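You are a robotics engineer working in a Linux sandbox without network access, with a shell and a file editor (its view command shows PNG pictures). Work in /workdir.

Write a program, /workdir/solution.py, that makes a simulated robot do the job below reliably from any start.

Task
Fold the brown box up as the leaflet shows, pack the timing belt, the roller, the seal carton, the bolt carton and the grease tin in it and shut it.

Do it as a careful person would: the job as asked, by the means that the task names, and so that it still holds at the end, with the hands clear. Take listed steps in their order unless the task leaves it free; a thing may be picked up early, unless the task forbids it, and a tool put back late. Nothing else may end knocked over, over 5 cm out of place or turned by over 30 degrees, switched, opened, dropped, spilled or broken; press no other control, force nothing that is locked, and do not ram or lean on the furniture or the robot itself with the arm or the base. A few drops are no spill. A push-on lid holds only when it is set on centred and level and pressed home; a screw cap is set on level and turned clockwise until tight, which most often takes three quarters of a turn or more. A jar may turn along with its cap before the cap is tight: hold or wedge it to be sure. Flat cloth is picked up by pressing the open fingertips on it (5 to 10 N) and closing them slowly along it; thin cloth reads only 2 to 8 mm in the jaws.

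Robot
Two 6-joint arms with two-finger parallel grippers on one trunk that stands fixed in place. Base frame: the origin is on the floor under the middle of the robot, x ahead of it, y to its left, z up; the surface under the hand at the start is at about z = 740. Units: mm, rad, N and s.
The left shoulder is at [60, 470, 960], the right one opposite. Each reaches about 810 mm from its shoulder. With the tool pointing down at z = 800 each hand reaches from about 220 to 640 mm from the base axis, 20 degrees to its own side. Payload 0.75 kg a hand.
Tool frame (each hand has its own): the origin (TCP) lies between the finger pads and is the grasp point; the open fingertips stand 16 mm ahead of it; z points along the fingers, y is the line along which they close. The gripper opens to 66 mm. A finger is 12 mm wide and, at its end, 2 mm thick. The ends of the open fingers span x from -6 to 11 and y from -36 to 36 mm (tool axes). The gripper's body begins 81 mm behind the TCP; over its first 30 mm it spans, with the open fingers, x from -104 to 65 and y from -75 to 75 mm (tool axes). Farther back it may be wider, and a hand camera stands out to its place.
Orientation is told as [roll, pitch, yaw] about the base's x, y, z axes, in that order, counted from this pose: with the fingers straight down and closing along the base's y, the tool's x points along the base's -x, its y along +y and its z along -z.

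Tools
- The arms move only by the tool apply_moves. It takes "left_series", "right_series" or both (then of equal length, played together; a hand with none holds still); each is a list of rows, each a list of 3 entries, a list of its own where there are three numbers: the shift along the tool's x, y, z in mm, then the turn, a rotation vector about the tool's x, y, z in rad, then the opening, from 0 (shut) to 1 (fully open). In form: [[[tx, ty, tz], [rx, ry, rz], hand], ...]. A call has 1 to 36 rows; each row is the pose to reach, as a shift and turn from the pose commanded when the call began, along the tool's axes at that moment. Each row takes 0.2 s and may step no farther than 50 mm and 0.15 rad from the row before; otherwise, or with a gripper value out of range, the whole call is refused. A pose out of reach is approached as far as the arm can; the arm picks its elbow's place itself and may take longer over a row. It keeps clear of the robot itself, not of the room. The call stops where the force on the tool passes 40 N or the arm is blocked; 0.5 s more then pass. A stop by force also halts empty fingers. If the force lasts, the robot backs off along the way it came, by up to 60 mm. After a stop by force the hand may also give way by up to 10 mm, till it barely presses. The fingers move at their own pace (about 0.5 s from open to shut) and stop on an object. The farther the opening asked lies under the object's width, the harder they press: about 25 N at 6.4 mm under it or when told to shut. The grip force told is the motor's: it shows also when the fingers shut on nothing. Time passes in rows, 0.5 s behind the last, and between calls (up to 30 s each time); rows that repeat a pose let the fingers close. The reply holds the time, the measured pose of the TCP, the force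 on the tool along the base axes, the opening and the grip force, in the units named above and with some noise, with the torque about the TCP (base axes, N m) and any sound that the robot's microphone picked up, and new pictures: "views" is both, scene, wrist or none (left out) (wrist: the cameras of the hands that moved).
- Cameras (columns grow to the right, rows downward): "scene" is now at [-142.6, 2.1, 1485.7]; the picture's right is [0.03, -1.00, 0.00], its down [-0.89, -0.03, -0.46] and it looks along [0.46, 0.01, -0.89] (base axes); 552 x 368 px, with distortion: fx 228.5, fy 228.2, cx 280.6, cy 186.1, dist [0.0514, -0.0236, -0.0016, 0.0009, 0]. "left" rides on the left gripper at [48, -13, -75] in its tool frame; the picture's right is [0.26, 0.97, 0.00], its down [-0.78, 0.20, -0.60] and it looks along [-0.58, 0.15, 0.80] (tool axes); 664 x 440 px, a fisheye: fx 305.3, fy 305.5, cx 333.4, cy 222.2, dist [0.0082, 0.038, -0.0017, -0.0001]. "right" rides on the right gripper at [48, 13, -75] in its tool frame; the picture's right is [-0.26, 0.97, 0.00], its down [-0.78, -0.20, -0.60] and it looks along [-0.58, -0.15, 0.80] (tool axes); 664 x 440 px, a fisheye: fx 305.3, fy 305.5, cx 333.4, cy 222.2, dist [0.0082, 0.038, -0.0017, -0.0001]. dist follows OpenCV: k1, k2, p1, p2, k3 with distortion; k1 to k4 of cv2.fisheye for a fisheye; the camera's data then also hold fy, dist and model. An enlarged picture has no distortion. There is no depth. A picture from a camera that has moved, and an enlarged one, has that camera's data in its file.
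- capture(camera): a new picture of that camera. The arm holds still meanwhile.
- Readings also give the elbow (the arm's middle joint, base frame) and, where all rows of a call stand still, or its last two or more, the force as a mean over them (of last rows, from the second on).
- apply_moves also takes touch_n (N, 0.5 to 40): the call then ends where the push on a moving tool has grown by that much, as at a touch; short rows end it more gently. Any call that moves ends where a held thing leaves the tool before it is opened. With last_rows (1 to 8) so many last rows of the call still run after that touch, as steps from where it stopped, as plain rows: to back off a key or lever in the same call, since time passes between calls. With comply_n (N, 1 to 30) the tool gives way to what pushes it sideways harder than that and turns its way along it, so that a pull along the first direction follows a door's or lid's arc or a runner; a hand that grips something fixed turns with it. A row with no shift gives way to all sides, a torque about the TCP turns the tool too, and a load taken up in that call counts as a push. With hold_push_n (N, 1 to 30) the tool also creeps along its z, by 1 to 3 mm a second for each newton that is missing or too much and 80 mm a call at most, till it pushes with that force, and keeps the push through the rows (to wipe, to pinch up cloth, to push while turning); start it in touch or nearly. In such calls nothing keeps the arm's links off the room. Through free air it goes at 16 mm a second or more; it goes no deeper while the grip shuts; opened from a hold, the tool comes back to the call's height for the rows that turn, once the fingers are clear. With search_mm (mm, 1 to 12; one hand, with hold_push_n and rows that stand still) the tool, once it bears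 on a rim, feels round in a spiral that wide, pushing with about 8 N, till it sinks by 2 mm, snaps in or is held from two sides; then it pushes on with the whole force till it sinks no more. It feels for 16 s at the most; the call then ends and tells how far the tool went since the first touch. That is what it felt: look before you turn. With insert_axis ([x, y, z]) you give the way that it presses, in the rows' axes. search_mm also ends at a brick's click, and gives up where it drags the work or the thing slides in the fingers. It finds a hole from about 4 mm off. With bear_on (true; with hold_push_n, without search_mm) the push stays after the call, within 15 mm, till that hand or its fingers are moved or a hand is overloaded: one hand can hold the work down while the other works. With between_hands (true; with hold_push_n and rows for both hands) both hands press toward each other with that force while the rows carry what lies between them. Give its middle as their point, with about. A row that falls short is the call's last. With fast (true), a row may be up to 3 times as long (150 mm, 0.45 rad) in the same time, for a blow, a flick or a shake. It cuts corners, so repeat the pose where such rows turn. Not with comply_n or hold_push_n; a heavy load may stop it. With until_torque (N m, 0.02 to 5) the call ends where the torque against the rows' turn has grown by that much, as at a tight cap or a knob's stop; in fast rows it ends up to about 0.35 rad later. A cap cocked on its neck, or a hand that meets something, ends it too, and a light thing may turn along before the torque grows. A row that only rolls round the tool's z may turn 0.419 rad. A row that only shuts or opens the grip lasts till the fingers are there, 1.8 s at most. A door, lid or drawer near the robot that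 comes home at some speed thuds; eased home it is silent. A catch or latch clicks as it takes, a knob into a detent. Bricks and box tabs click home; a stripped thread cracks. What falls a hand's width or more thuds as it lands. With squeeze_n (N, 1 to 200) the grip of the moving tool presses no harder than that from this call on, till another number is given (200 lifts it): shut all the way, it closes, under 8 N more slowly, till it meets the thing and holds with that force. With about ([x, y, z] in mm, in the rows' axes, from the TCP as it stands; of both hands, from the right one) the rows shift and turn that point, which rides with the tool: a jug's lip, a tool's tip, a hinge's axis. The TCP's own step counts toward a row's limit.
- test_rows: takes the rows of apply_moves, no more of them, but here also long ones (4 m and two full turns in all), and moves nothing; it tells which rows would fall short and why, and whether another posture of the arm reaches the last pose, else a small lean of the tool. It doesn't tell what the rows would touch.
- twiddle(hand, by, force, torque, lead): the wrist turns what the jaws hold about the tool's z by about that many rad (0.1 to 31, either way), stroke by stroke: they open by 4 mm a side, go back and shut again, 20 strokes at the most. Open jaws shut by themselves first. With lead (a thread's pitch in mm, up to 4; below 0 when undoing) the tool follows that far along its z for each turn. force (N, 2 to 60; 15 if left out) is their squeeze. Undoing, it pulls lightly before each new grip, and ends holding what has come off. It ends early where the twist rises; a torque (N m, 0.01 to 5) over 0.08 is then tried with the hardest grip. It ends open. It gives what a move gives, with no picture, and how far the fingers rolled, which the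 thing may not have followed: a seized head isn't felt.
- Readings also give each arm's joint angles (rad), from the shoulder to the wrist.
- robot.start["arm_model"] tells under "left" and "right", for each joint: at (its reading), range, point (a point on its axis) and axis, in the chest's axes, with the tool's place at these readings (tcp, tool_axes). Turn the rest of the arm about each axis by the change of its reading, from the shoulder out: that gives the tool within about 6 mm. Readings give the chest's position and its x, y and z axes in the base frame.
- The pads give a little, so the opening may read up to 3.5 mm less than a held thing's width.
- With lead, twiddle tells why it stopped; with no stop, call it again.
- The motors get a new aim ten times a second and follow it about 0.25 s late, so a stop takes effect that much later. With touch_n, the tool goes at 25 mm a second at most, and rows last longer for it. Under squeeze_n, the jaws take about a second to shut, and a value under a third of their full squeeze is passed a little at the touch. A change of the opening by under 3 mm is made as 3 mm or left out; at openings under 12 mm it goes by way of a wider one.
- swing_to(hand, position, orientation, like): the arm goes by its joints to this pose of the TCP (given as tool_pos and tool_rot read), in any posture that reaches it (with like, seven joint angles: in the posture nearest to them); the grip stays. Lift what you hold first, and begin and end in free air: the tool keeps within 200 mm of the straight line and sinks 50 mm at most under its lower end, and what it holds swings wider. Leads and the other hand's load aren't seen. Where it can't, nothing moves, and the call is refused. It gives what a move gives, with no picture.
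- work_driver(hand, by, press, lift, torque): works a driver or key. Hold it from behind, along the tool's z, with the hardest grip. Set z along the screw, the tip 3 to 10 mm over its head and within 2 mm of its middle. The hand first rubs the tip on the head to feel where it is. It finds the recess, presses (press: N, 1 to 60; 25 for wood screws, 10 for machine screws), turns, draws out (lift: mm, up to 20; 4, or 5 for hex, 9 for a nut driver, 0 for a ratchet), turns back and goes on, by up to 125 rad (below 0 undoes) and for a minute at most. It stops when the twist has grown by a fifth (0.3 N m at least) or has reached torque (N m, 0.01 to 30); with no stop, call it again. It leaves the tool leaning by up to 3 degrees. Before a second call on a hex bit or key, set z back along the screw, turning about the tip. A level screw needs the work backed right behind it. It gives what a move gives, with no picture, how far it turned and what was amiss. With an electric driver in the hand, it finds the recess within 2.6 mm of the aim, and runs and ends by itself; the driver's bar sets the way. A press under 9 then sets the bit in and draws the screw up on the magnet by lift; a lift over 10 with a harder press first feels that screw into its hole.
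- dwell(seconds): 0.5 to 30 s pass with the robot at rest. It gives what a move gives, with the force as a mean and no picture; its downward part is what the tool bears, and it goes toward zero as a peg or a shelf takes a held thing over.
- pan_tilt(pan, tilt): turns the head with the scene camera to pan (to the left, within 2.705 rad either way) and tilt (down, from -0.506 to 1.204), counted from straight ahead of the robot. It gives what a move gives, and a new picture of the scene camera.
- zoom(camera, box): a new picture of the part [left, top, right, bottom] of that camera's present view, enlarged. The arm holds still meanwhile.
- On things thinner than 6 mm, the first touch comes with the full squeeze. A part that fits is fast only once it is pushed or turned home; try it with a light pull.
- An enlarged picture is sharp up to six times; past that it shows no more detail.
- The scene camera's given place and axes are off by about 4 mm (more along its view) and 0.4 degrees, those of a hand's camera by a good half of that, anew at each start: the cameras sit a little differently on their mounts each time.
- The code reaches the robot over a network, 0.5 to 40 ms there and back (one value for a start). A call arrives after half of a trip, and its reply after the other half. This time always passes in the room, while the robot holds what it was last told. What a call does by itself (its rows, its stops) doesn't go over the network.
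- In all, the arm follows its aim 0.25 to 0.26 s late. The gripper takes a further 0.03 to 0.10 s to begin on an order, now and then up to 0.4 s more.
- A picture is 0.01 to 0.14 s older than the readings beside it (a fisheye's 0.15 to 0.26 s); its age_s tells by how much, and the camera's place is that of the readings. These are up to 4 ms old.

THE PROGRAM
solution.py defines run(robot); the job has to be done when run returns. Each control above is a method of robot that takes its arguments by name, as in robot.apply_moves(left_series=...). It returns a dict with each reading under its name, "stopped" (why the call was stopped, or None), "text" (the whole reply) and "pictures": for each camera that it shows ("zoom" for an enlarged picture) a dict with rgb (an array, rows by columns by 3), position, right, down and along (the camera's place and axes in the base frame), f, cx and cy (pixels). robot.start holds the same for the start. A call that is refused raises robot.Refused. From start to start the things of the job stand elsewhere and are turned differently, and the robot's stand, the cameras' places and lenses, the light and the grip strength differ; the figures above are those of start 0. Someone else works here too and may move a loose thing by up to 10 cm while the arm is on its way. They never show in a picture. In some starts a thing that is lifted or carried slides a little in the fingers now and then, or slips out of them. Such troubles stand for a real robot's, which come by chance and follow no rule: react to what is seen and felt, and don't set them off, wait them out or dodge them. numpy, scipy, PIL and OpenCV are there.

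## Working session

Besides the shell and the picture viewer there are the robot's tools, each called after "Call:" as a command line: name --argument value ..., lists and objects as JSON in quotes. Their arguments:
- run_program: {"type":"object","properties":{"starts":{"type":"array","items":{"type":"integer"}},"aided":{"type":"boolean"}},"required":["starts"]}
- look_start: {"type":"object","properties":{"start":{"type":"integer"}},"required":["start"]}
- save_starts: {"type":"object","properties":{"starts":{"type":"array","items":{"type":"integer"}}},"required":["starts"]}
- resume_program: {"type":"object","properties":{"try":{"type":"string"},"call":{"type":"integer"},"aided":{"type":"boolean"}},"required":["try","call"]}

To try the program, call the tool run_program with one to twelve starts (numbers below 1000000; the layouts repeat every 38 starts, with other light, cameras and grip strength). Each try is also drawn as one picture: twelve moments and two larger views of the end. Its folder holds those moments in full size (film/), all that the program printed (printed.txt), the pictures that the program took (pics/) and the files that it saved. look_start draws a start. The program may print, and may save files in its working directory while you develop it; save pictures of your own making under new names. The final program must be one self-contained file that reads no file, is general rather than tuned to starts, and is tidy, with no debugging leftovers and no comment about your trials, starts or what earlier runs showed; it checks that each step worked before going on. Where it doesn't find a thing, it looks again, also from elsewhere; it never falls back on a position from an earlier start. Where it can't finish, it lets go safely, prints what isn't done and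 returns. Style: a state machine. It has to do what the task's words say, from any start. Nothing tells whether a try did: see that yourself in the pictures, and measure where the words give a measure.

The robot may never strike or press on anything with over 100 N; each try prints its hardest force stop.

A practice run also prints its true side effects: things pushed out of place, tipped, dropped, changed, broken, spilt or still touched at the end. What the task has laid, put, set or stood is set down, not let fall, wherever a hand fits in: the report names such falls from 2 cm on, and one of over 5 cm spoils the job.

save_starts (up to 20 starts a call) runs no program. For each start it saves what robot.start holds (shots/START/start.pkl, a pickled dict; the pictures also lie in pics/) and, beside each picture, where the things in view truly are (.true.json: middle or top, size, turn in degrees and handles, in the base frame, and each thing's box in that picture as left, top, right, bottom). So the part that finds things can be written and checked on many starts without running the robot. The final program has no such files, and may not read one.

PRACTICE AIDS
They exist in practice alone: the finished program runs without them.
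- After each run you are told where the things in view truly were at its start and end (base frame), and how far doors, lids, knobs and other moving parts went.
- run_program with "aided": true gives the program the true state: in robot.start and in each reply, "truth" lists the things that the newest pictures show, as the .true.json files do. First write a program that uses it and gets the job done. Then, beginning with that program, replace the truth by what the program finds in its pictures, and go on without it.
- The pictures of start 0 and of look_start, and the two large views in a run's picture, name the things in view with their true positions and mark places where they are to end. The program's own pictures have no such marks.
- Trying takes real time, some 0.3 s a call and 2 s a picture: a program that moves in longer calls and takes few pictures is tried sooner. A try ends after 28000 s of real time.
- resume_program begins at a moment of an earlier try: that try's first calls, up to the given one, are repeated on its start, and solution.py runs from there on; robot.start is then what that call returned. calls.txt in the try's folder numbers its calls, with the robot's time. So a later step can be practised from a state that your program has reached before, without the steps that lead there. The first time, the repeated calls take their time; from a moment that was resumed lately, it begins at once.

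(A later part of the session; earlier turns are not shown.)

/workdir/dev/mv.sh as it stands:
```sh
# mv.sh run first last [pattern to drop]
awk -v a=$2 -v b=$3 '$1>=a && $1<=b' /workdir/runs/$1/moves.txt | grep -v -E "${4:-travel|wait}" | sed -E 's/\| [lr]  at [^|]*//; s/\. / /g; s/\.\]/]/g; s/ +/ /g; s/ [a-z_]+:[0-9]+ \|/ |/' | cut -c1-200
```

```bash
cd /workdir; sh dev/mv.sh 104_start18 686 702 'travel|wait' | sed -E 's/ #.*//' | tail -12; grep -E "look.* l q.*(fwg|nw)=(8|9)[0-9]/" runs/10[04]_start*/printed.txt | sed -E 's/.*runs\///; s/\/printed.txt: *look[0-9]+//; s/ l q=.*\] / /; s/(fbe|nbe|ffe|nfe|flap|wt|iw)=[-0-9\/]+//g' | tr -s ' ' | tr '\n' ';'; echo; for s in 3 6 14; do grep -B3 -A0 "passed its limit.*pinch" runs/104_start$s/printed.txt | grep -E "look|NOTE" | cut -c1-130; done
```

```text
688 sweep:1288 raise_flap:1319 | l* at [440 225 17] err [-6.2 -4 -2.4] push [-6 -1 -4] F [ 4 -0 0] w 66.0/66 g 0 
689 sweep:1292 raise_flap:1319 | l* at [427 224 28] err [-4.1 -3.1 -3.2] push [-3 -0 1] F [ 5 -3 -4] w 66.0/66 g 0 
690 sweep:1292 raise_flap:1319 | l* at [410 223 31] err [-3.9 -1.2 -2 ] push [-6 -1 0] F [ 8 -1 -4] w 66.0/66 g 0 
691 sweep:1292 raise_flap:1319 | l* at [395 221 27] err [-2.2 -0.4 -0.4] push [-7 -1 -5] F [7 1 1] w 66.0/66 g 0 
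692 sweep:1292 raise_flap:1319 | l* at [387 220 20] err [-3.4 -0.9 -0.6] push [-5 -1 -7] F [4 2 2] w 66.0/66 g 0 
693 sweep:1292 raise_flap:1319 | l* at [385 220 18] err [-5.6 -0.8 -3.1] push [-5 -0 -8] F [ 3 -0 6] w 66.0/66 g 0 
694 sweep:1292 raise_flap:1319 | l* at [385 220 19] err [-6.3 -0.5 -3.7] push [-4 -0 -9] F [0 1 4] w 66.0/66 g 0 
695 sweep:1292 raise_flap:1319 | l* at [386 220 20] err [-6.3 -0.2 -3.5] push [-4 -0 -9] F [2 2 2] w 66.0/66 g 0 
696 sweep:1292 raise_flap:1319 | l* at [386 220 20] err [-6.4 -0.2 -3.3] push [-4 -0 -9] F [-0 4 4] w 66.0/66 g 0 
698 sweep:1301 raise_flap:1319 | l* at [394 221 29] err [-4.6 -1.6 -1.5] push [-4 -0 -2] F [ 0 2 -1] w 66.0/66 g 0 
699 sweep:1301 raise_flap:1319 | l* at [408 222 32] err [-1 -1.9 0.1] push [0 0 0] F [-2 2 0] w 66.0/66 g 0 
700 sweep:1304 raise_flap:1319 | l* at [420 224 82] err [-1.6 -1.8 -0.8] push [0 0 0] F [-0 0 -2] w 66.0/66 g 0 
100_start0[552] fwg=92/90 ;100_start0[633] nw=92/90;100_start0[838] nw=91/90;100_start19[599] fwg=91/89 ;100_start19[668] nw=93/90;100_start19[903] nw=93/90;100_start5[764] fwg=91/91;100_start5[851] nw=82/85;100_start5[868] nw=90/93;100_start5[1077] nw=90/93;104_start12[496] fwg=85/85;104_start12[513] fwg=94/92;104_start12[580] nw=92/90;104_start12[846] nw=91/90;104_start14[525] fwg=88/87;104_start14[731] nw=92/90;104_start14[971] nw=90/90;104_start18[703] fwg=90/86;104_start18[757] nw=88/89;104_start18[982] nw=87/89;104_start18[1019] nw=81/84;104_start18[1031] nw=82/89;104_start18[1056] nw=84/86;104_start2[476] fwg=90/89;104_start2[541] nw=90/90;104_start2[748] nw=90/90;104_start3[499] fwg=88/87;104_start3[585] nw=91/89;104_start3[792] nw=91/89;104_start6[532] fwg=86/84 ;104_start6[549] fwg=94/92 ;104_start6[698] nw=91/90;104_start6[905] nw=91/90;
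  look47[515] s q=0.99 at [404.6 -59.2   0.8] err [ 2.2  1.2 -0. ] fbe=83/70
  look48[523] l q=0.99 at [405.6 -57.5   0.7] err [2.  4.1 0.4] fbe=82/70 nw=-1/1
  look49[535] l q=0.99 at [405.7 -58.1   0.3] err [1.9 3.7 0.1] fbe=82/70 nw=20/21
   NOTE[541] stopped in row 5 (left hand): the force on the tool passed its limit at 41 N pinch:1249 raise_flap:1317 wing:1938
  look51[573] l q=0.99 at [406.5 -56.5   1.3] err [-1.1  1.3 -0.1] nbe=88/79 nw=-0/1
  look52[585] l q=0.99 at [406.5 -56.7   1. ] err [-1.3  0.7 -0.1] nbe=88/79 nw=5/5
  look53[597] l q=0.99 at [406.7 -57.4   0.3] err [-1.7  0.8 -0.3] nbe=88/79 nw=23/23
   NOTE[603] stopped in row 5 (left hand): the force on the tool passed its limit at 40 N pinch:1249 raise_flap:1317 wing:1938
  look54[609] s q=0.99 at [405.6 -58.2   0.5] err [-2.   0.6 -0.4] nbe=88/79
  look55[617] l q=0.99 at [407.6 -54.9   0.4] err [-1.2  1.5 -0.1] nbe=88/79 nw=23/23
   NOTE[623] stopped in row 4 (left hand): the force on the tool passed its limit at 40 N pinch:1249 raise_flap:1317 wing:1938
  look57[640] s q=0.99 at [402.5 -59.9  -0. ] err [-2.9 -0.3  0.6] nbe=88/79
  look58[648] l q=0.99 at [404.  -57.3  -0.1] err [-1.   1.3  0.1] nbe=88/79 nw=23/23
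   NOTE[654] stopped in row 4 (left hand): the force on the tool passed its limit at 40 N pinch:1249 raise_flap:1317 wing:1938
  look40[465] s q=0.99 at [401.6 -62.1  -2.1] err [-1.8 -4.3 -1.1]
  look41[473] l q=0.99 at [402.2 -60.7  -2.2] err [-1.6 -4.5 -1.1] fwg=1/0
   NOTE[480] stopped in row 9 (right hand): the force on the tool passed its limit at 40 N pinch:1257 raise_flap:1317 wing:1938
```

```bash
cd /workdir && wc -l src/* && grep -n "^def \|^class \|^    def " src/p5_skills.py src/p6_job.py
```

```text
   283 src/p1_model.py
   316 src/p2_arms.py
   359 src/p3_vision.py
   135 src/p4_bench.py
   645 src/p5_skills.py
   278 src/p6_job.py
  2016 total
src/p5_skills.py:3:class Hands:
src/p5_skills.py:6:    def __init__(self, body, bench):
src/p5_skills.py:10:    def easiest(self, arm, options, ways, liking=lambda option: 0):
src/p5_skills.py:19:    def approach(self, arm, way, finger=0, height=70):
src/p5_skills.py:26:    def lift_off(self, arm, height=80, opening=None):
src/p5_skills.py:32:    def park(self, *arms):
src/p5_skills.py:38:    def withdraw(self, arm):
src/p5_skills.py:50:    def hold(self, arm, spot, closing, lean, opening, force):
src/p5_skills.py:59:    def peer(self, arm, y, *loose, height=90):
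src/p5_skills.py:78:    def drag(self, goal):
src/p5_skills.py:111:def sliding_pulls(box, motion, hands):
src/p5_skills.py:125:class Folding(Hands):
src/p5_skills.py:128:    def finger_for(self, arm, ways):
src/p5_skills.py:132:    def pinch(self, arm, flap, angle, vigour, inset=10, farthest=45):
src/p5_skills.py:174:    def sweep(self, arm, flap, start, top):
src/p5_skills.py:217:    def raise_flap(self, arm, flap, least, viewpoint, carried=()):
src/p5_skills.py:233:    def turn_ear(self, arm, side, row, start, top):
src/p5_skills.py:270:    def roll_front(self, arm, x):
src/p5_skills.py:294:    def shove_front(self, arm, x):
src/p5_skills.py:302:    def squeeze_front(self, arm, x):
src/p5_skills.py:323:    def press_front(self, arm):
src/p5_skills.py:337:    def steady(self, arm):
src/p5_skills.py:352:    def lift_lid(self, arm):
src/p5_skills.py:367:    def peg(self, back, lid, along, lean, force=0):
src/p5_skills.py:375:    def swing_lid(self, arm, stages):
src/p5_skills.py:387:    def tuck_flap(self, arm, backstop):
src/p5_skills.py:454:def lid_point(back, lid, along, inside):
src/p5_skills.py:466:def intrudes(item, box, areas, margin=0):
src/p5_skills.py:471:class Carrying(Hands):
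src/p5_skills.py:475:    def grasp(item, grip, opening=OPEN):
src/p5_skills.py:480:    def rate(self, arm, item, grip, spare, things, margin):
src/p5_skills.py:488:    def plan(self, item, goals):
src/p5_skills.py:503:    def slot(self, item):
src/p5_skills.py:521:    def either_way(goal):
src/p5_skills.py:525:    def free_spot(self, item, boxes):
src/p5_skills.py:536:    def parking(self, item, boxes):
src/p5_skills.py:548:    def pick(self, arm, item, grip):
src/p5_skills.py:569:    def set_down(self, arm, goal, grip, height):
src/p5_skills.py:582:    def carry(self, item, arm, grip, goal):
src/p5_skills.py:595:    def tug(self, item, boxes):
src/p5_skills.py:621:    def locate(self, name):
src/p5_skills.py:637:    def put_aside(self, item, boxes):
src/p6_job.py:7:class Job(Folding, Carrying):
src/p6_job.py:10:    def __init__(self, robot):
src/p6_job.py:30:    def run(self):
src/p6_job.py:36:    def attempt(self, state):
src/p6_job.py:46:    def recover(self):
src/p6_job.py:61:    def survey(self):
src/p6_job.py:65:    def calibrate(self):
src/p6_job.py:92:    def bring(self, goal, low, high, areas=()):
src/p6_job.py:111:    def prepare(self, near=0, far=142, turn=0, farthest=406):
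src/p6_job.py:119:    def release(self, holder):
src/p6_job.py:126:    def side_flap(end):
src/p6_job.py:129:    def side(self, end):
src/p6_job.py:140:    def ear(self, end, row):
src/p6_job.py:155:    def inner_wall(self):
src/p6_job.py:167:    def front_stands(self):
src/p6_job.py:175:    def front(self):
src/p6_job.py:199:    def wing(self, end):
src/p6_job.py:206:    def flap(self):
src/p6_job.py:215:    def pack(self, name):
src/p6_job.py:233:    def opening(self):
src/p6_job.py:238:    def raise_lid(self):
src/p6_job.py:263:    def shut(self):
src/p6_job.py:277:def run(robot):
```

```bash
cd /workdir && cat src/p6_job.py
```

```text
# ------------------------------------------------------------------------------------------- the job

LOCKED = (*FRONT, 'far side', 'near side', 'far front ear', 'near front ear')
TRIES = 7


class Job(Folding, Carrying):
    """The state machine. A state that works leads to the next; one that fails leads by 'recover' back to itself."""

    def __init__(self, robot):
        body = Body(robot)
        super().__init__(body, Bench(body))
        self.states = {
            'survey the table': self.survey,
            'calibrate the arms': self.calibrate,
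            **{f'raise the {end} side': partial(self.side, end) for end in ('far', 'near')},
            **{f'fold the {end} {row} ear in': partial(self.ear, end, row)
               for end in ('near', 'far') for row in ('back', 'front')},
            'bend the inner wall': self.inner_wall,
            'lock the front wall': self.front,
            **{f'raise the {end} wing': partial(self.wing, end) for end in ('far', 'near')},
            'raise the flap': self.flap,
            'slide the box between the hands': partial(self.bring, (370, -15, 0), (350, -35, -0.07), (390, 5, 0.07)),
            **{f'pack the {name}': partial(self.pack, name) for name in KINDS},
            'raise the lid': self.raise_lid,
            'shut the box': self.shut,
        }
        self.todo, self.failures = list(self.states), Counter()

    def run(self):
        state = self.todo[0]
        while state != 'end':
            state = self.recover() if state == 'recover' else self.attempt(state)
        print('Not done: ' + ', '.join(self.todo) + '.' if self.todo else 'The box is folded, packed and shut.')

    def attempt(self, state):
        try:
            self.states[state]()
        except (Trouble, self.body.robot.Refused) as trouble:
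            print(f'Failed to {state}: {trouble}.')
            self.failures[state] += 1
            return 'recover'
        self.todo.remove(state)
        return self.todo[0] if self.todo else 'end'

    def recover(self):
        """Take the hands out of the work; then try again, or give up."""
        for _ in range(3):
            try:
                for arm in sorted(self.body.arms, key=lambda arm: -arm.tip()[2]):
                    if arm.tip()[2] < TABLE + 240:
                        self.withdraw(arm)
                self.park()
                break
            except (Trouble, self.body.robot.Refused) as trouble:
                print(f'Failed to clear the hands: {trouble}.')
        return self.todo[0] if self.failures[self.todo[0]] < TRIES else 'end'

    # ---- getting ready

    def survey(self):
        self.park()
        self.bench.survey()

    def calibrate(self):
        """Photograph the flat blank from many poses of each hand; this tells the joints' and cameras' errors."""
        bench, random = self.bench, np.random.default_rng(sum(self.failures.values()))
        views = [bench.look()]
        for arm, span in (self.right, (-170, 30)), (self.left, (30, 280)):
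            ways, solids = [], bench.solids(box=True)
            for x, y, z, turn, way_of_lean, lean in random.uniform((-130, span[0], 60, -50, -25, 0),
                                                                   (110, span[1], 150, 140, 115, 40), (300, 6)):
                axes = tool_axes(np.r_[heading(90 + arm.sign * turn), 0], -lean * np.r_[heading(arm.sign * way_of_lean), 0])
                way = Way(bench.box.at(x, y, z), axes, OPEN)
                if len(ways) < 10 and arm.ease([way], solids, room=40) > 0.8:
                    ways.append(way)
            for way in sorted(ways, key=lambda way: arm.solve(way)[5]):
                arm.travel(way, solids, margin=25)
                views.append(bench.wrist(arm))
            self.park(arm)
        before = bench.box
        bench.look()
        if np.linalg.norm(bench.box.origin - before.origin) > 3:
            raise Trouble('the blank has been moved')
        bench.box, bench.errors = fit_cameras(views, bench.box)
        for arm in self.body.arms:
            arm.set_offsets(bench.errors[arm.name][6:])
        bench.survey()
        for name in KINDS.keys() - bench.items.keys():
            self.locate(name)

    def bring(self, goal, low, high, areas=()):
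        """Drag the box to `goal` unless it stands between `low` and `high`; clear its way and these areas of items."""
        bench = self.bench
        for _ in range(12):
            self.park()
            bench.spot(bench.look())
            place = bench.box.place
            there = np.all((place >= low) & (place <= high))
            boxes = [bench.box.changed(share * (goal - place) * (not there)) for share in np.linspace(0.2, 1, 5)]
            in_way = [item for item in bench.items.values() if intrudes(item, boxes[-1], areas)
                      or not there and any(intrudes(item, box, BLANK) for box in boxes)]
            if in_way:
                self.put_aside(self.locate(in_way[0].name), boxes)
            elif there:
                return
            else:
                self.drag(boxes[-1])
        raise Trouble('the box does not come to its place')

    def prepare(self, near=0, far=142, turn=0, farthest=406):
        """Make room for folding work that reaches this far from the box's middle toward and away from the robot."""
        low, high = max(PLATFORM_EDGE + near, 345), min(self.bench.leaflet[0] - far, farthest)
        low = min(low, high - 8)
        spare = min(7, (high - low) / 2)
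        self.bring((np.clip(402, low + spare, high - spare), -60, turn), (low, -72, turn - 0.04), (high, -50, turn + 0.04),
                   ELBOW_ROOM)

    def release(self, holder):
        self.park(holder.other)
        self.lift_off(holder)

    # ---- folding

    @staticmethod
    def side_flap(end):
        return Flap(f'{end} side', np.array([SIDES[end] * HALF_X, -50, 0]), -SIDES[end] * EX, WALL, -10 * EY, 0.35, 12, 154)

    def side(self, end):
        if end == 'far':
            self.prepare(far=163, farthest=392)
        elif self.bench.leaflet[0] > 548:
            self.prepare(near=211)
        else:
            self.prepare(near=207, far=128, turn=0.09)
        self.hold(self.left, (-28 if end == 'far' else 0, 55), EX, 40, OPEN, 26)
        self.raise_flap(self.right, self.side_flap(end), 84, -80, (f'{end} front ear', f'{end} back ear'))
        self.release(self.left)

    def ear(self, end, row):
        name, arm, y = f'{end} {row} ear', *((self.right, -1) if row == 'front' else (self.left, 1))
        self.prepare(**{end: 158 if end == 'far' else 193})
        if row == 'front':
            self.hold(self.left, (0, 55), EX, 40, OPEN, 26)
        else:
            self.hold(self.right, (0, -20), -EX, -25, 30, 26)
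        for top in (146, 149, 152, None):
            angle = self.peer(arm, 115 * y, name)[name]
            if angle > 72:
                return self.release(arm.other)
            if top:
                self.bench.expect(**{name: self.turn_ear(arm, SIDES[end], y, angle, top + 3 * y)})
        raise Trouble(f'the {name} does not stay in')

    def inner_wall(self):
        self.prepare()
        flap = Flap('inner wall', np.array([-15, -143, 0]), EY, 49.3, ZERO, 0, 0, 0)
        for vigour in (5, 5, 7, 9, 9):
            angles = self.peer(self.right, -160, 'wall top')
            bend = angles['wall top'] + angles['inner wall']
            if bend > 12:
                return
            bend = self.pinch(self.right, flap, bend * (bend > 4), vigour, inset=9, farthest=40)
            self.bench.expect(wall_top=bend / 2, inner_wall=0)
        raise Trouble('the inner wall does not stay up')

    def front_stands(self):
        stands = self.peer(self.right, -110, 'front wall')['front wall'] > 80
        if stands:
            self.bench.expect(**dict.fromkeys(LOCKED, 90))
        elif self.bench.box.angles['wall top'] > 80:
            self.bench.expect(wall_top=55, inner_wall=62)
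        return stands

    def front(self):
        bench, right, x = self.bench, self.right, 45
        self.prepare(far=170)
        self.hold(self.left, (0, 45), EX, 40, 8, 26)
        if self.front_stands():
            self.approach(right, Way(bench.box.at(x, -80, 22), bench.box.tool(EY), 40))
        else:
            for end in SIDES:
                angle = self.peer(right, -80, f'{end} side')[f'{end} side']
                if angle < 88:
                    self.sweep(right, self.side_flap(end), angle, 96)
            angles = self.peer(right, -140, 'wall top', 'inner wall')
            self.body.clicks = 0
            (self.shove_front if sum(map(angles.get, FRONT)) > 130 else self.roll_front)(right, x)
            bench.expect(**dict.fromkeys(LOCKED, 90))
        self.squeeze_front(right, x)
        if not self.front_stands():
            raise Trouble('the front wall sprang open')
        self.press_front(right)
        if not (self.front_stands() and self.body.clicks):
            raise Trouble('the tabs did not click into their slots')
        bench.bent -= set(LOCKED)
        self.release(self.left)

    def wing(self, end):
        self.prepare(*((0, 150) if end == 'far' else (208, 115)))
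        self.hold(self.right, (-45 if end == 'far' else 0, 164), EX, -36, 20, 24)
        flap = Flap(f'{end} wing', np.array([SIDES[end] * WING_X, 272, 0]), -SIDES[end] * EX, 40, 4 * EY, 0.28, 10, 155)
        self.raise_flap(self.left, flap, 86, 290)
        self.release(self.right)

    def flap(self):
        """The flap is bent only part of the way: its spring against the front wall is what keeps the lid shut."""
        self.prepare(far=115)
        self.hold(self.right, (-35, 164), EX, -36, 20, 24)
        self.raise_flap(self.left, Flap('flap', np.array([0, 312.7, 0]), -EY, FLAP, ZERO, 0.3, 10, 96), 46, 320)
        self.release(self.right)

    # ---- packing and shutting

    def pack(self, name):
        bench = self.bench
        for attempt in range(6):
            self.park()
            bench.look()
            item = self.locate(name)
            goal = self.slot(item)
            if bench.in_box(item) and np.linalg.norm(item.foot[:2] - goal.foot[:2]) < 9 and bench.wall_gap(item) > 5:
                return
            rating, *how = self.plan(item, self.either_way(goal))
            if bench.in_box(item) and (rating < 0.1 or attempt > 3):
                return
            if rating > 0.1:
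                self.carry(item, *how)
            else:
                self.put_aside(item, [self.bench.box])
        raise Trouble(f'the {name} does not get into the box')

    def opening(self):
        """Measure how far the lid has come round, from 0 (flat on the table) to 180 degrees (shut)."""
        self.bench.look('back wall', 'lid')
        return self.bench.box.angles['back wall'] + self.bench.box.angles['lid']

    def raise_lid(self):
        self.park()
        self.opening()
        self.steady(self.right)
        for _ in range(3):
            if self.opening() > 16:
                break
            self.peer(self.left, 115)
            for side in SIDES.values():
                self.turn_ear(self.left, side, 1, 72, 104)
            self.peer(self.left, 280, 'near wing')
            self.lift_lid(self.left)
            self.bench.expect(back_wall=12, lid=12)
            self.park(self.left)
        else:
            raise Trouble('the lid does not stay up')
        self.swing_lid(self.left, LID_UP)
        self.withdraw(self.right)
        self.left.move(self.peg(70, 8, 140, 48), self.peg(40, 0, 150, 48), self.peg(28, 0, 190, 48), step=15)
        self.bench.expect(back_wall=48, lid=6)
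        self.park()
        self.opening()
        if self.bench.box.angles['back wall'] < 20:
            raise Trouble('the back wall did not come up')

    def shut(self):
        bench = self.bench
        self.park()
        self.opening()
        self.swing_lid(self.left, LID_OVER)
        bench.look('lid')
        self.tuck_flap(self.right, self.left)
        self.park()
        self.right.wait(5)
        bench.look('lid', 'flap')
        if bench.box.angles['back wall'] + bench.box.angles['lid'] < 175 or bench.box.angles['flap'] < 56:
            raise Trouble('the lid does not stay shut')


def run(robot):
    Job(robot).run()
```

```bash
cd /workdir && sed -n 1,465p src/p5_skills.py
```

```text
# ------------------------------------------------------------------------------------------- using the hands

class Hands:
    """Moves that every step needs."""

    def __init__(self, body, bench):
        self.body, self.bench = body, bench
        self.left, self.right = body.arms

    def easiest(self, arm, options, ways, liking=lambda option: 0):
        """The option whose ways the arm takes with the most room to spare."""
        solids = self.bench.solids()
        ease, option = max(((arm.ease(ways(option), solids) + liking(option), option) for option in options),
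                           key=lambda entry: entry[0])
        if ease < -0.5:
            raise Trouble(f'the {arm.name} hand cannot get to its work')
        return option

    def approach(self, arm, way, finger=0, height=70):
        """Go to a pose from straight above."""
        above = Way(np.r_[way.tip[:2], max(way.tip[2], TABLE + height)], way.axes, way.opening)
        arm.travel(above, self.bench.solids(box=True), finger)
        if way.tip[2] < above.tip[2]:
            arm.move(way, finger=finger)

    def lift_off(self, arm, height=80, opening=None):
        """Stop pushing, then rise."""
        tip, opening = arm.tip(), arm.row.opening if opening is None else opening
        arm.move(Way(tip, arm.axes, opening), Way(np.r_[tip[:2], max(tip[2], TABLE + height)], arm.axes, opening),
                 squeeze_n=200)

    def park(self, *arms):
        for arm in arms or self.body.arms:
            rest = Way(np.array([280, -arm.sign * 500, 1020]), FINGERS_DOWN, OPEN)
            if np.linalg.norm(arm.tip() - rest.tip) > 30:
                arm.travel(rest, self.bench.solids(box=self.bench.box is not None))

    def withdraw(self, arm):
        """Let go of whatever the hand touches and back it out of the work."""
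        opening = min(OPEN, arm.width + 12) if arm.width > 1.5 else 0
        arm.load = arm.load[:0]
        tip, back = arm.tip(), -arm.axes[:, 2]
        arm.row = arm.row._replace(opening=opening)
        for way_out in back / max(back[2], 0.5), UP:
            ways = [Way(tip, arm.axes, opening, rows=3), Way(tip + way_out * max(20, TABLE + 90 - tip[2]), arm.axes, opening)]
            if all(arm.solve(way) is not None for way in ways):
                return arm.move(*ways, squeeze_n=200)
        arm.wait(0.6, squeeze_n=200)

    def hold(self, arm, spot, closing, lean, opening, force):
        """Pin the blank to the table with both fingertips at this spot, the wrist leaning along Y."""
        box = self.bench.box
        way = Way(box.at(*spot, 4 + 5 * abs(np.sin(np.radians(lean)))), box.tool(closing, lean * EY), opening)
        self.approach(arm, way._replace(tip=way.tip + 10 * UP))
        arm.bear(way, force)
        if arm.tip()[2] > way.tip[2] + 8:
            raise Trouble(f'the {arm.name} hand came down on something')

    def peer(self, arm, y, *loose, height=90):
        """Measure the box with this hand's camera above its middle line. Notices if the box has moved away."""
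        box = self.bench.box

        def ways(option):
            side, lean = option
            return [Way(box.at(0, y, height), box.tool(side * EX, -side * lean * EY), OPEN)]

        def near(option):
            q = arm.solve(ways(option)[0])
            return 0 if q is None else -0.1 * np.abs(q - arm.row.joints).max() + 0.002 * option[1]

        arm.travel(ways(self.easiest(arm, product((1, -1), (15, 0, -15)), ways, liking=near))[0],
                   self.bench.solids(box=True))
        self.bench.look(*loose, arm=arm)
        if np.linalg.norm(self.bench.box.origin - box.origin) > 20:
            raise Trouble('the box has been moved')
        return self.bench.box.angles

    def drag(self, goal):
        """Slide the blank over the table with the fingertips of both hands, pulling harder until they are there."""
        box, press, holds = self.bench.box, -15 * UP, {}
        for arm, y in (self.right, -25), (self.left, 235):
            def way(pose, option):
                x, closing, lean = option
                return Way(pose.at(x, y, 4), pose.tool(closing * EY, -lean * EX), OPEN, press)

            option = self.easiest(arm, product((-40, 0, 40), (1, -1), (0, 15)), lambda o: [way(box, o), way(goal, o)],
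                                  liking=lambda o: -0.002 * (abs(o[0]) + o[2]))
            holds[arm] = [way(box.changed(share * (goal.place - box.place)), option) for share in np.linspace(0, 1, 5)]
            self.approach(arm, holds[arm][0]._replace(tip=holds[arm][0].tip + 10 * UP, push=ZERO))
        self.body.play({arm: arm.line(ways[:1], step=5) for arm, ways in holds.items()})
        if any(arm.tip()[2] > TABLE + 14 for arm in holds):
            raise Trouble('a hand came down on something')
        tips = np.array([[way.tip for way in ways] for ways in holds.values()])
        shifts = tips[:, -1] - tips[:, 0]
        targets = shifts + [arm.tip() for arm in holds]
        pulls = np.stack([sliding_pulls(box.changed(share * (goal.place - box.place)), goal.place - box.place, hands)
                          for share, hands in zip(np.linspace(0, 1, 5), tips.swapaxes(0, 1))], 1)
        rows, first = 2 + int(np.linalg.norm(shifts, axis=1).max() / 40), 0
        for friction in np.arange(0.5, 1.05, 0.08):
            self.body.play({arm: arm.line([way._replace(push=press - friction * press[2] * pull, rows=rows)
                                           for way, pull in zip(ways[first:], pulls[n, first:])])
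                            for n, (arm, ways) in enumerate(holds.items())})
            rows, first = 2, -1
            if ((targets - [arm.tip() for arm in holds]) * shifts).sum() < 1.5 * np.linalg.norm(shifts, axis=1).sum():
                break
        self.body.play({arm: arm.line([Way(arm.tip(), arm.axes, OPEN, press, 2), Way(arm.tip(), arm.axes, OPEN, rows=3),
                                       Way(arm.tip() + 70 * UP, arm.axes, OPEN)]) for arm in holds})
        self.bench.move_box(goal.changed(angles=box.angles))


def sliding_pulls(box, motion, hands):
    """The pulls at two hands that keep the blank sliding this way, where each hand's press brings 1 N of friction."""
    feet = np.array([box.at(x, y, 0) for x in (-HALF_X, HALF_X) for y in (-HALF_Y, HALF_Y, 140, 310)])
    forces = np.array([unit(np.r_[motion[:2], 0] + np.cross(motion[2] * UP, foot - box.origin)) / 4 for foot in feet])
    span = hands[1] - hands[0]
    couple = np.cross(np.cross(feet - hands.mean(0), forces).sum(0) * UP, span) / (span @ span)
    return forces.sum(0) / 2 + np.array([-couple, couple])


# A flap that lies flat at first: a point on its crease, the way in from there, its length, the wrist's lean,
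# the crease's stiffness in N m per rad, how far below the flap's edge the finger pushes, how far it is overfolded.
Flap = namedtuple('Flap', 'name hinge inward length lean stiffness depth overfold')


class Folding(Hands):
    """Ways of bending the card."""

    def finger_for(self, arm, ways):
        """Which finger (1 or -1) goes on the inner side; the camera is best on the hand's low side."""
        return self.easiest(arm, (1, -1), ways, liking=lambda inner: -0.01 * np.sign(ways(inner)[0].axes[2, 0]))

    def pinch(self, arm, flap, angle, vigour, inset=10, farthest=45):
        """Press one finger down inside the crease, push the other against the flap's edge and roll the edge up."""
        box = self.bench.box
        anchor, press = box.at(*(flap.hinge + inset * flap.inward)) + 4 * UP, -10 * UP

        def edge(bend):
            c, s = heading(bend)
            return np.array([inset + flap.length * c + 1.5 * s, flap.length * s - 1.5 * c - 1.5])

        def way(inner, tilt, width, under=0):
            axes = rotation(np.cross(UP, box.axes @ flap.inward) * np.radians(tilt)) @ box.tool(inner * flap.inward, flap.lean)
            return Way(anchor - inner * axes[:, 1] * under / 2, axes, width - under, press)

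        def middle(way, inner):
            return way._replace(tip=way.tip - inner * way.axes[:, 1] * way.opening / 2)

        inner = self.finger_for(arm, lambda side: [middle(way(side, tilt, 55), side) for tilt in (-2, 20, 45)])
        wide, heights = min(OPEN, inset + flap.length + 8), []
        self.approach(arm, Way(anchor + 12 * UP, way(inner, -6, wide).axes, wide), inner, height=60)
        for finger, probe in (-inner, way(inner, -6, wide)._replace(tip=anchor + 3.5 * UP)), (inner, way(inner, 1, wide)):
            arm.move(probe, probe._replace(rows=2), finger=inner, step=5)
            heights.append(arm.tip(finger)[2])
        level = np.degrees((heights[0] - heights[1]) / wide) - 0.4
        up_finger = edge(angle) @ heading(90 + level)
        width = edge(angle) @ heading(level) - 0.087 * up_finger
        arm.move(way(inner, level, wide), way(inner, level, width + 1), finger=inner)
        press = -20 * UP + vigour * box.axes @ flap.inward
        arm.move(way(inner, level, width), way(inner, level, width - 3, 6), finger=inner, squeeze_n=vigour + 4)
        up_finger, stroke = up_finger if angle > 5 else -1, []
        for bend in np.arange(angle + 5, 150, 5):
            out, up = edge(bend)
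            lifted = np.degrees(np.arctan2(up, out) - np.arcsin(up_finger / np.hypot(out, up)))
            if lifted <= farthest:
                tilt, reached = lifted, bend
                stroke.append(way(inner, tilt, edge(bend) @ heading(tilt) - 0.087 * up_finger - 3, 6))
        arm.move(*stroke, finger=inner)
        press = -12 * UP
        arm.move(way(inner, tilt, OPEN), finger=inner, squeeze_n=200)
        back = way(inner, tilt / 2, OPEN)
        arm.move(back, back._replace(push=ZERO), Way(anchor + 50 * UP, back.axes, OPEN), finger=inner)
        return max(angle, spring_back(reached))

    def sweep(self, arm, flap, start, top):
        """Push a flap that already stands up a little round its crease with one finger, as far as `top`."""
        box = self.bench.box
        hinge, inward = box.at(*flap.hinge[:2], CARD / 2), box.axes @ flap.inward
        bent, bias = start / 0.68 + 15, np.zeros(3)

        def directions(angle):
            c, s = heading(angle)
            return UP * s - inward * c, UP * c + inward * s

        def way(inner, angle):
            along, normal = directions(angle)
            depth = max(np.interp(angle, (25, 70), (0, flap.depth)), min(start / 3, 6))
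            tip = hinge + flap.length * along - 1.5 * normal - depth * directions(max(angle, 85))[0]
            force = 1000 * flap.stiffness * spring(angle, bent) / (flap.length - depth * (angle > 85))
            force += np.interp(angle, (133, 145, 160), (0, 5, 8)) * ('side' in flap.name)
            return Way(tip + bias, box.tool(inner * flap.inward, flap.lean), OPEN,
                       force * normal - along * np.interp(angle, (30, 65), (8, 0)))

        inner = self.finger_for(arm, lambda side: [
            way(side, angle)._replace(tip=way(side, angle).tip + 33 * inward) for angle in (start, 90, top)])
        first = way(inner, start)
        outside_flap = Way(first.tip - 9 * inward, first.axes, OPEN, rows=2)
        self.approach(arm, Way(outside_flap.tip + 8 * UP, first.axes, OPEN), -inner)
        arm.move(outside_flap, first._replace(push=first.push / 2, rows=3), first._replace(rows=2), finger=-inner)
        angle = start
        for goal in (30, 60, 90, top - 30, top - 12, top - 4, top, top, top):
            if angle <= goal <= top:
                arm.move(*(way(inner, a) for a in np.linspace(angle, goal, int((goal - angle) / 6) + 2)[1:]), finger=-inner)
                angle = goal
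                if angle >= 60 and np.linalg.norm(arm.force) < 18:
                    error, (along, normal) = way(inner, angle).tip - bias - arm.tip(-inner), directions(angle)
                    bias += 0.9 * normal * (error @ normal) + 0.3 * along * (error @ along) * (angle >= 90)
        arm.wait(2)
        rest, bent = max(start, spring_back(top)), max(bent, top)
        for goal in np.linspace(top, rest, 3)[1:]:
            bias *= 0.3
            arm.move(*(way(inner, a) for a in np.linspace(angle, goal, 6)[1:]), finger=-inner)
            angle = goal
        clear = way(inner, rest).tip - 12 * inward
        arm.move(Way(clear, first.axes, OPEN), Way(clear + 50 * UP, first.axes, OPEN), finger=-inner)
        return rest

    def raise_flap(self, arm, flap, least, viewpoint, carried=()):
        """Bend a flap until it rests at `least` or more. `carried` are creases that may bend along with it."""
        top, vigour = flap.overfold, 10
        for rounds_left in reversed(range(8)):
            angle = self.peer(arm, viewpoint, flap.name, *carried)[flap.name]
            if angle >= least:
                return
            if not rounds_left:
                break
            if angle < 24:
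                angle, vigour = self.pinch(arm, flap, angle * (angle > 4), vigour), min(16, vigour + 2 * (angle < 4))
            else:
                angle, top = self.sweep(arm, flap, angle, top), min(top + 3, flap.overfold + 8)
            self.bench.expect(**{flap.name: angle}, **dict.fromkeys(carried, -36 * (angle > 80)))
        raise Trouble(f'the {flap.name} does not stay up')

    def turn_ear(self, arm, side, row, start, top):
        """Push an ear (at X = side, Y = row, each 1 or -1) in round its upright crease with one finger."""
        box, finger, bias, bent = self.bench.box, -side * row, np.zeros(3), start / 0.68 + 15
        root = box.at(side * 103, row * EAR_Y, 17)

        def directions(angle):
            c, s = heading(angle)
            return box.axes @ (-side * s, row * c, 0), box.axes @ (-side * c, -row * s, 0)

        def way(angle, lean):
            (along, normal), (c, s) = directions(angle), heading(angle)
            tip = root + 45 * along - (1.5 + 4.2 * abs(s) + 2 * max(0, -c)) * normal - np.interp(angle, (40, 140), (0, 4)) * UP
            return Way(tip + bias, box.tool(-row * EX, row * lean * EY), OPEN, normal * 130 * spring(angle, bent) / 45)

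        def between_fingers(lean):
            return [way(a, lean)._replace(tip=way(a, lean).tip - side * 33 * box.axes[:, 0]) for a in (start, 60, top)]

        lean = self.easiest(arm, (27, 35, 42, 48), between_fingers, liking=lambda lean: -0.015 * lean)
        beside = Way(way(start, lean).tip - 20 * directions(start)[1], way(start, lean).axes, OPEN)
        self.approach(arm, beside, finger)
        bias += beside.tip - arm.tip(finger)
        angle = start - 4
        arm.move(way(angle, lean), finger=finger)
        for goal in (0, 30, 70, top - 38, top - 18, top - 6, top):
            if goal > angle:
                arm.move(*(way(a, lean) for a in np.linspace(angle, goal, int((goal - angle) / 9) + 2)[1:]), finger=finger)
                angle, along, error = goal, directions(goal)[0], way(goal, lean).tip - bias - arm.tip(finger)
                bias += 0.8 * error - 0.5 * along * (error @ along)
        arm.wait(2)
        rest, bent = spring_back(top), top
        for goal in (top - 25, rest - 13):
            bias *= 0.3
            arm.move(*(way(a, lean) for a in np.linspace(angle, goal, 5)[1:]), finger=finger)
            angle = goal
        arm.move(Way(way(angle, lean).tip - 65 * beside.axes[:, 2], beside.axes, OPEN), finger=finger)
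        return rest

    def roll_front(self, arm, x):
        """Lift the inner wall's edge and roll the front wall up and over the ears."""
        box, bias = self.bench.box, np.zeros(3)
        start = np.array([box.angles[name] for name in FRONT])

        def way(angles, lean, opening, depth, force, forward):
            turns = np.cumsum(np.maximum(angles, start))
            end = (-HALF_Y, 1.5) + (heading(turns).T * (-1, 1)).T @ (WALL, WALL_TOP, INNER_WALL)
            normal = heading(turns[2])[::-1]
            back = heading(max(turns[2], 113 - lean) if turns[2] < 100 else turns[2]) * (-1, 1)
            y, z = end - 1.5 * normal - depth * back - (np.interp(turns[2], (150, 200), (2, 0)), 0)
            return Way(box.at(x, y, max(z, 3)) + bias, box.tool(EY, -lean * EY), opening,
                       box.axes @ np.r_[0, force * normal + (forward, 0)])

        stages = [stage for stage in FRONT_ROLL if sum(stage[0]) > start.sum() - 15]
        first = way(start, *stages[0][1:3], 9, 0, 0)
        behind = np.r_[0, -heading(start.sum())[::-1]] if start.sum() > 60 else -EY
        self.approach(arm, Way(first.tip + 12 * box.axes @ behind, first.axes, first.opening), 1, height=60)
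        arm.move(first, finger=1, step=8)
        for *stage, trim in stages:
            arm.move(way(*stage), finger=1, step=8, turn=0.06)
            error = way(*stage).tip - arm.tip(1)
            bias += trim * (error - bias) if trim >= 0 else (2 - error[2]) * UP

    def shove_front(self, arm, x):
        """Stand a front wall that has sprung back upright again: one finger pushes it, the other bears on the inner wall."""
        box = self.bench.box
        behind = Way(box.at(x, -140, 26), box.tool(EY, -30 * EY), OPEN)
        self.approach(arm, behind, -1)
        upright = behind._replace(tip=box.at(x, -96, 38), push=4 * box.axes[:, 1])
        arm.move(upright, upright._replace(axes=box.tool(EY), opening=42), finger=-1, step=6, turn=0.06)

    def squeeze_front(self, arm, x):
        """Close the fingers over both walls; then stroke the inner wall down until its tabs click into their slots."""
        box = self.bench.box

        def way(y, z, opening, pull=0, press=0, rows=None):
            return Way(box.at(x, y, z), box.tool(EY), opening, -box.axes @ (0, pull, press), rows)

        arm.move(way(-80, 22, 40), way(-80, 8, 40))
        for pull in (0, 8, 16, 24):
            if arm.width > 11:
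                arm.move(way(-84.5, 13 if pull else 8, 0, pull, rows=4))
                arm.wait(1)
        if arm.width > 12:
            raise Trouble('the inner wall did not come down')
        for _ in range(3):
            if not self.body.clicks:
                arm.move(way(-88, 12, 0, rows=2), way(-88, 12, 16, rows=4), way(-88, 22, 16, rows=4))
                arm.move(way(-88, 19, 0, press=6), way(-88, 7, 0, press=15, rows=8))
                arm.move(way(-88, 7, 0, press=5), way(-88, 7, 16, rows=4))
        self.lift_off(arm, opening=30)

    def press_front(self, arm):
        """Push the front wall's top down with both fingertips, harder and harder."""
        box = self.bench.box

        def ways(closing):
            return [Way(box.at(0, -87, 52), box.tool(closing * EX), OPEN)]

        way = ways(self.easiest(arm, (1, -1), ways))[0]
        self.approach(arm, way._replace(tip=way.tip + 35 * UP), height=80)
        aim = arm.descend(way, (25, 15, 8))
        for force in (4, 13, 21, 27):
            arm.move(aim._replace(push=-force * UP, rows=3))
        arm.move(aim._replace(rows=3), aim._replace(tip=aim.tip + 30 * UP))

    def steady(self, arm):
        """Take hold of a side wall and press the box down on the table."""
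        box = self.bench.box

        def ways(option):
            side, closing = option
            return [Way(box.at(side * HALF_X, -35, 32), box.tool(closing * EX, -35 * EY), 22)]

        way = ways(self.easiest(arm, product((1, -1), (1, -1)), ways, liking=lambda option: 0.1 * option[0]))[0]
        self.approach(arm, way._replace(tip=way.tip + 40 * UP))
        way = arm.descend(way, (30, 20, 8))
        arm.move(way, way._replace(opening=0, rows=7), way._replace(opening=0, push=-10 * UP), squeeze_n=15)
        if not 1 < arm.width < 5:
            raise Trouble('the side wall is not in the fingers')

    def lift_lid(self, arm):
        """Take the lid by its near wing and bend it up, so that a finger fits under it."""
        box = self.bench.box

        def way(bend, opening=0):
            return Way(box.at(-WING_X, *lid_point(0.56 * bend, 0.44 * bend, 125, 20.5)), box.tool(-EX, -0.25 * bend * EY),
                       opening, UP * (bend > 0))

        self.approach(arm, way(0, 26))
        arm.move(way(0)._replace(rows=7), squeeze_n=12)
        arm.move(*map(way, np.arange(7.5, 76, 7.5)))
        arm.wait(1)
        arm.move(*(way(bend)._replace(push=ZERO) for bend in (65, 55, 45, 35)))
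        self.lift_off(arm, 200, 26)

    def peg(self, back, lid, along, lean, force=0):
        """The shut fingertips behind the lid, this far along it; their flank bears on its edge while it is low."""
        box, flank = self.bench.box, 102 - lean
        point = lid_point(back, lid, along, -6)
        if flank > back + lid:
            point = lid_point(back, lid, LID, -6) - (LID - along) * heading(flank)
        return Way(box.at(0, *point), box.tool(-EX, lean * EY), 0, box.axes @ np.r_[0, force * heading(back + lid + 90)])

    def swing_lid(self, arm, stages):
        """Push the lid up and over from behind, through those of these stages that lie ahead of it."""
        box = self.bench.box
        back, lid = box.angles['back wall'], box.angles['lid']
        ahead = [stage for stage in stages if sum(stage[:2]) > back + lid + 5] or stages[-1:]
        first = self.peg(back, lid, *ahead[0][2:4])
        behind = box.axes @ np.r_[0, heading(max(0, back + lid - 90))]
        arm.travel(Way(first.tip + 50 * behind, first.axes, 0), self.bench.solids(box=True))
        arm.move(first, *(self.peg(*stage) for stage in ahead), step=15)
        arm.wait(4)
        self.bench.expect(back_wall=90, lid=stages[-1][1])

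    def tuck_flap(self, arm, backstop):
        """With one finger on the lid and one on the flap, bend the flap in and steer it down behind the front wall."""
        box, opening, bias = self.bench.box, 48, np.zeros(3)

        def on_flap(lid, flap, radius=28):
            return lid_point(90, lid, LID, 0) + radius * heading(90 + lid + flap) + 2 * heading(lid + flap)

        def way(lid, front, forward=0, down=1):
            along = [lid_point(90, lid, s, -2.5) for s in np.arange(100, LID, 0.25)]
            rear = min(along, key=lambda p: abs(np.linalg.norm(p - front) - opening) + 1000 * (p[0] < front[0]))
            lean = np.degrees(np.arctan2(*(rear - front)[::-1]))
            return Way(box.at(0, *rear) + bias, box.tool(EY, -lean * EY), opening, box.axes @ (0, forward, -down))

        first = way(72, on_flap(72, min(48, box.angles['flap'] - 6)))
        arm.travel(Way(first.tip + 60 * UP, first.axes, opening), self.bench.solids(box=True), 1)
        bias += arm.descend(first._replace(push=ZERO), (45, 30, 15), 1).tip - first.tip
        arm.move(first._replace(tip=first.tip + bias), finger=1, step=5)

        stop = Way(box.at(0, 106, 38), box.tool(-EX, 45 * EY), 0)
        backstop.move(Way(backstop.tip() + 10 * UP, stop.axes, 0), stop._replace(tip=stop.tip + 45 * UP))
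        stop = backstop.descend(stop, (30, 15))
        backstop.move(stop, Way(stop.tip - 8.5 * box.axes[:, 1], stop.axes, 0, -2 * box.axes[:, 1], 4))

        def gets_to(lid, front, forward=0, down=1):
            rows = arm.line([way(lid, front, forward, down)], 1, step=5, turn=0.04)
            counter = Way(stop.tip - 8.5 * box.axes[:, 1], stop.axes, 0, -(2 + forward) * box.axes[:, 1], len(rows))
            self.body.play({arm: rows, backstop: backstop.line([counter])})
            error = way(lid, front).tip - bias - arm.tip(1)
            if error[2] > -5:
                bias[:] += 0.4 * error
            return error[2] > -5

        for flap, forward in (60, 1), (80, 3), (104, 4.5):
            gets_to(72, on_flap(72, flap), forward)
        for farther in (0, 3, 6, 9):
            gets_to(76, on_flap(76, 104, 27) + (farther, 0), 5 + farther / 3)
            if gets_to(80, (farther - 78, 58), 5.5 + farther / 3) and gets_to(83, (-84, 58), 1):
                break
        else:
            raise Trouble('the flap does not go in behind the front wall')
        for stage in (87, (-89, 56), 0, 2), (90, (-89, 52), 0, 4), (90, (-89, 52), 0, 6):
            gets_to(*stage)
        arm.shift(80 * UP)
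        backstop.move(Way(backstop.tip() + box.axes @ (0, 30, 10), stop.axes, 0), step=5)
        self.bench.expect(back_wall=90, lid=90, flap=90)


# The front wall's, its top's and the inner wall's angles; the wrist's lean; the opening; how far behind the edge
# the finger pushes; the push on the card and the push toward the box; the share of the error that is taken up.
FRONT_ROLL = (
    ((10, 12, 10), 46, 0, 8, 1, 2, 0),
    ((24, 15, 22), 46, 0, 8, 2, 2, 0.7),
    ((45, 17, 24), 44, 20, 8, 3, 0, 0),
    ((60, 20, 25), 42, 50, 8, 3, 0, 0.7),
    ((70, 26, 27), 40, 66, 8, 3, 0, 0.7),
    ((75, 36, 33), 35, 66, 8, 3, 0, 0.7),
    ((78, 50, 44), 28, 66, 8, 4, 0, 0),
    ((80, 64, 54), 17, 58, 8, 5, 0, 0),
    ((83, 75, 63), 10, 44, 9, 5, 0, -1),
    ((86, 84, 73), 5, 27, 10, 4, 2, -1),
    ((90, 90, 90), 0, 5, 12, 0, 3, 0),
)
# The back wall's and the lid's angles, how far along the lid the fingertips are, the wrist's lean, the push.
LID_UP = ((28, 10, 150, 48, 1), (47, 13, 150, 48, 1), (62, 14, 150, 48, 1), (76, 14, 140, 48, 1), (90, 12, 130, 45, 1))
LID_OVER = (*LID_UP, (90, 35, 120, 42, 1), (90, 48, 115, 42, 1), (90, 58, 100, 44, 1), (90, 70, 70, 48, 2))


def lid_point(back, lid, along, inside):
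    """Y and height of a point `along` the lid from its crease and `inside` it."""
    return (HALF_Y, 1.5) + WALL * heading(back) + along * heading(back + lid) + inside * heading(back + lid + 90)


# How an item is held: the angle between the closing line and the item's length, and the lean about that line.
Grip = namedtuple('Grip', 'across lean')
# What folding needs free, as corners in the box frame: the blank with room for fingers, and for the front roll.
ELBOW_ROOM = (((-178, -215), (178, 330)), ((-110, 0), (110, 385)), ((0, -350), (90, 0)))
BLANK = (((-155, -150), (155, 310)), ((-105, -200), (105, 358)))
```

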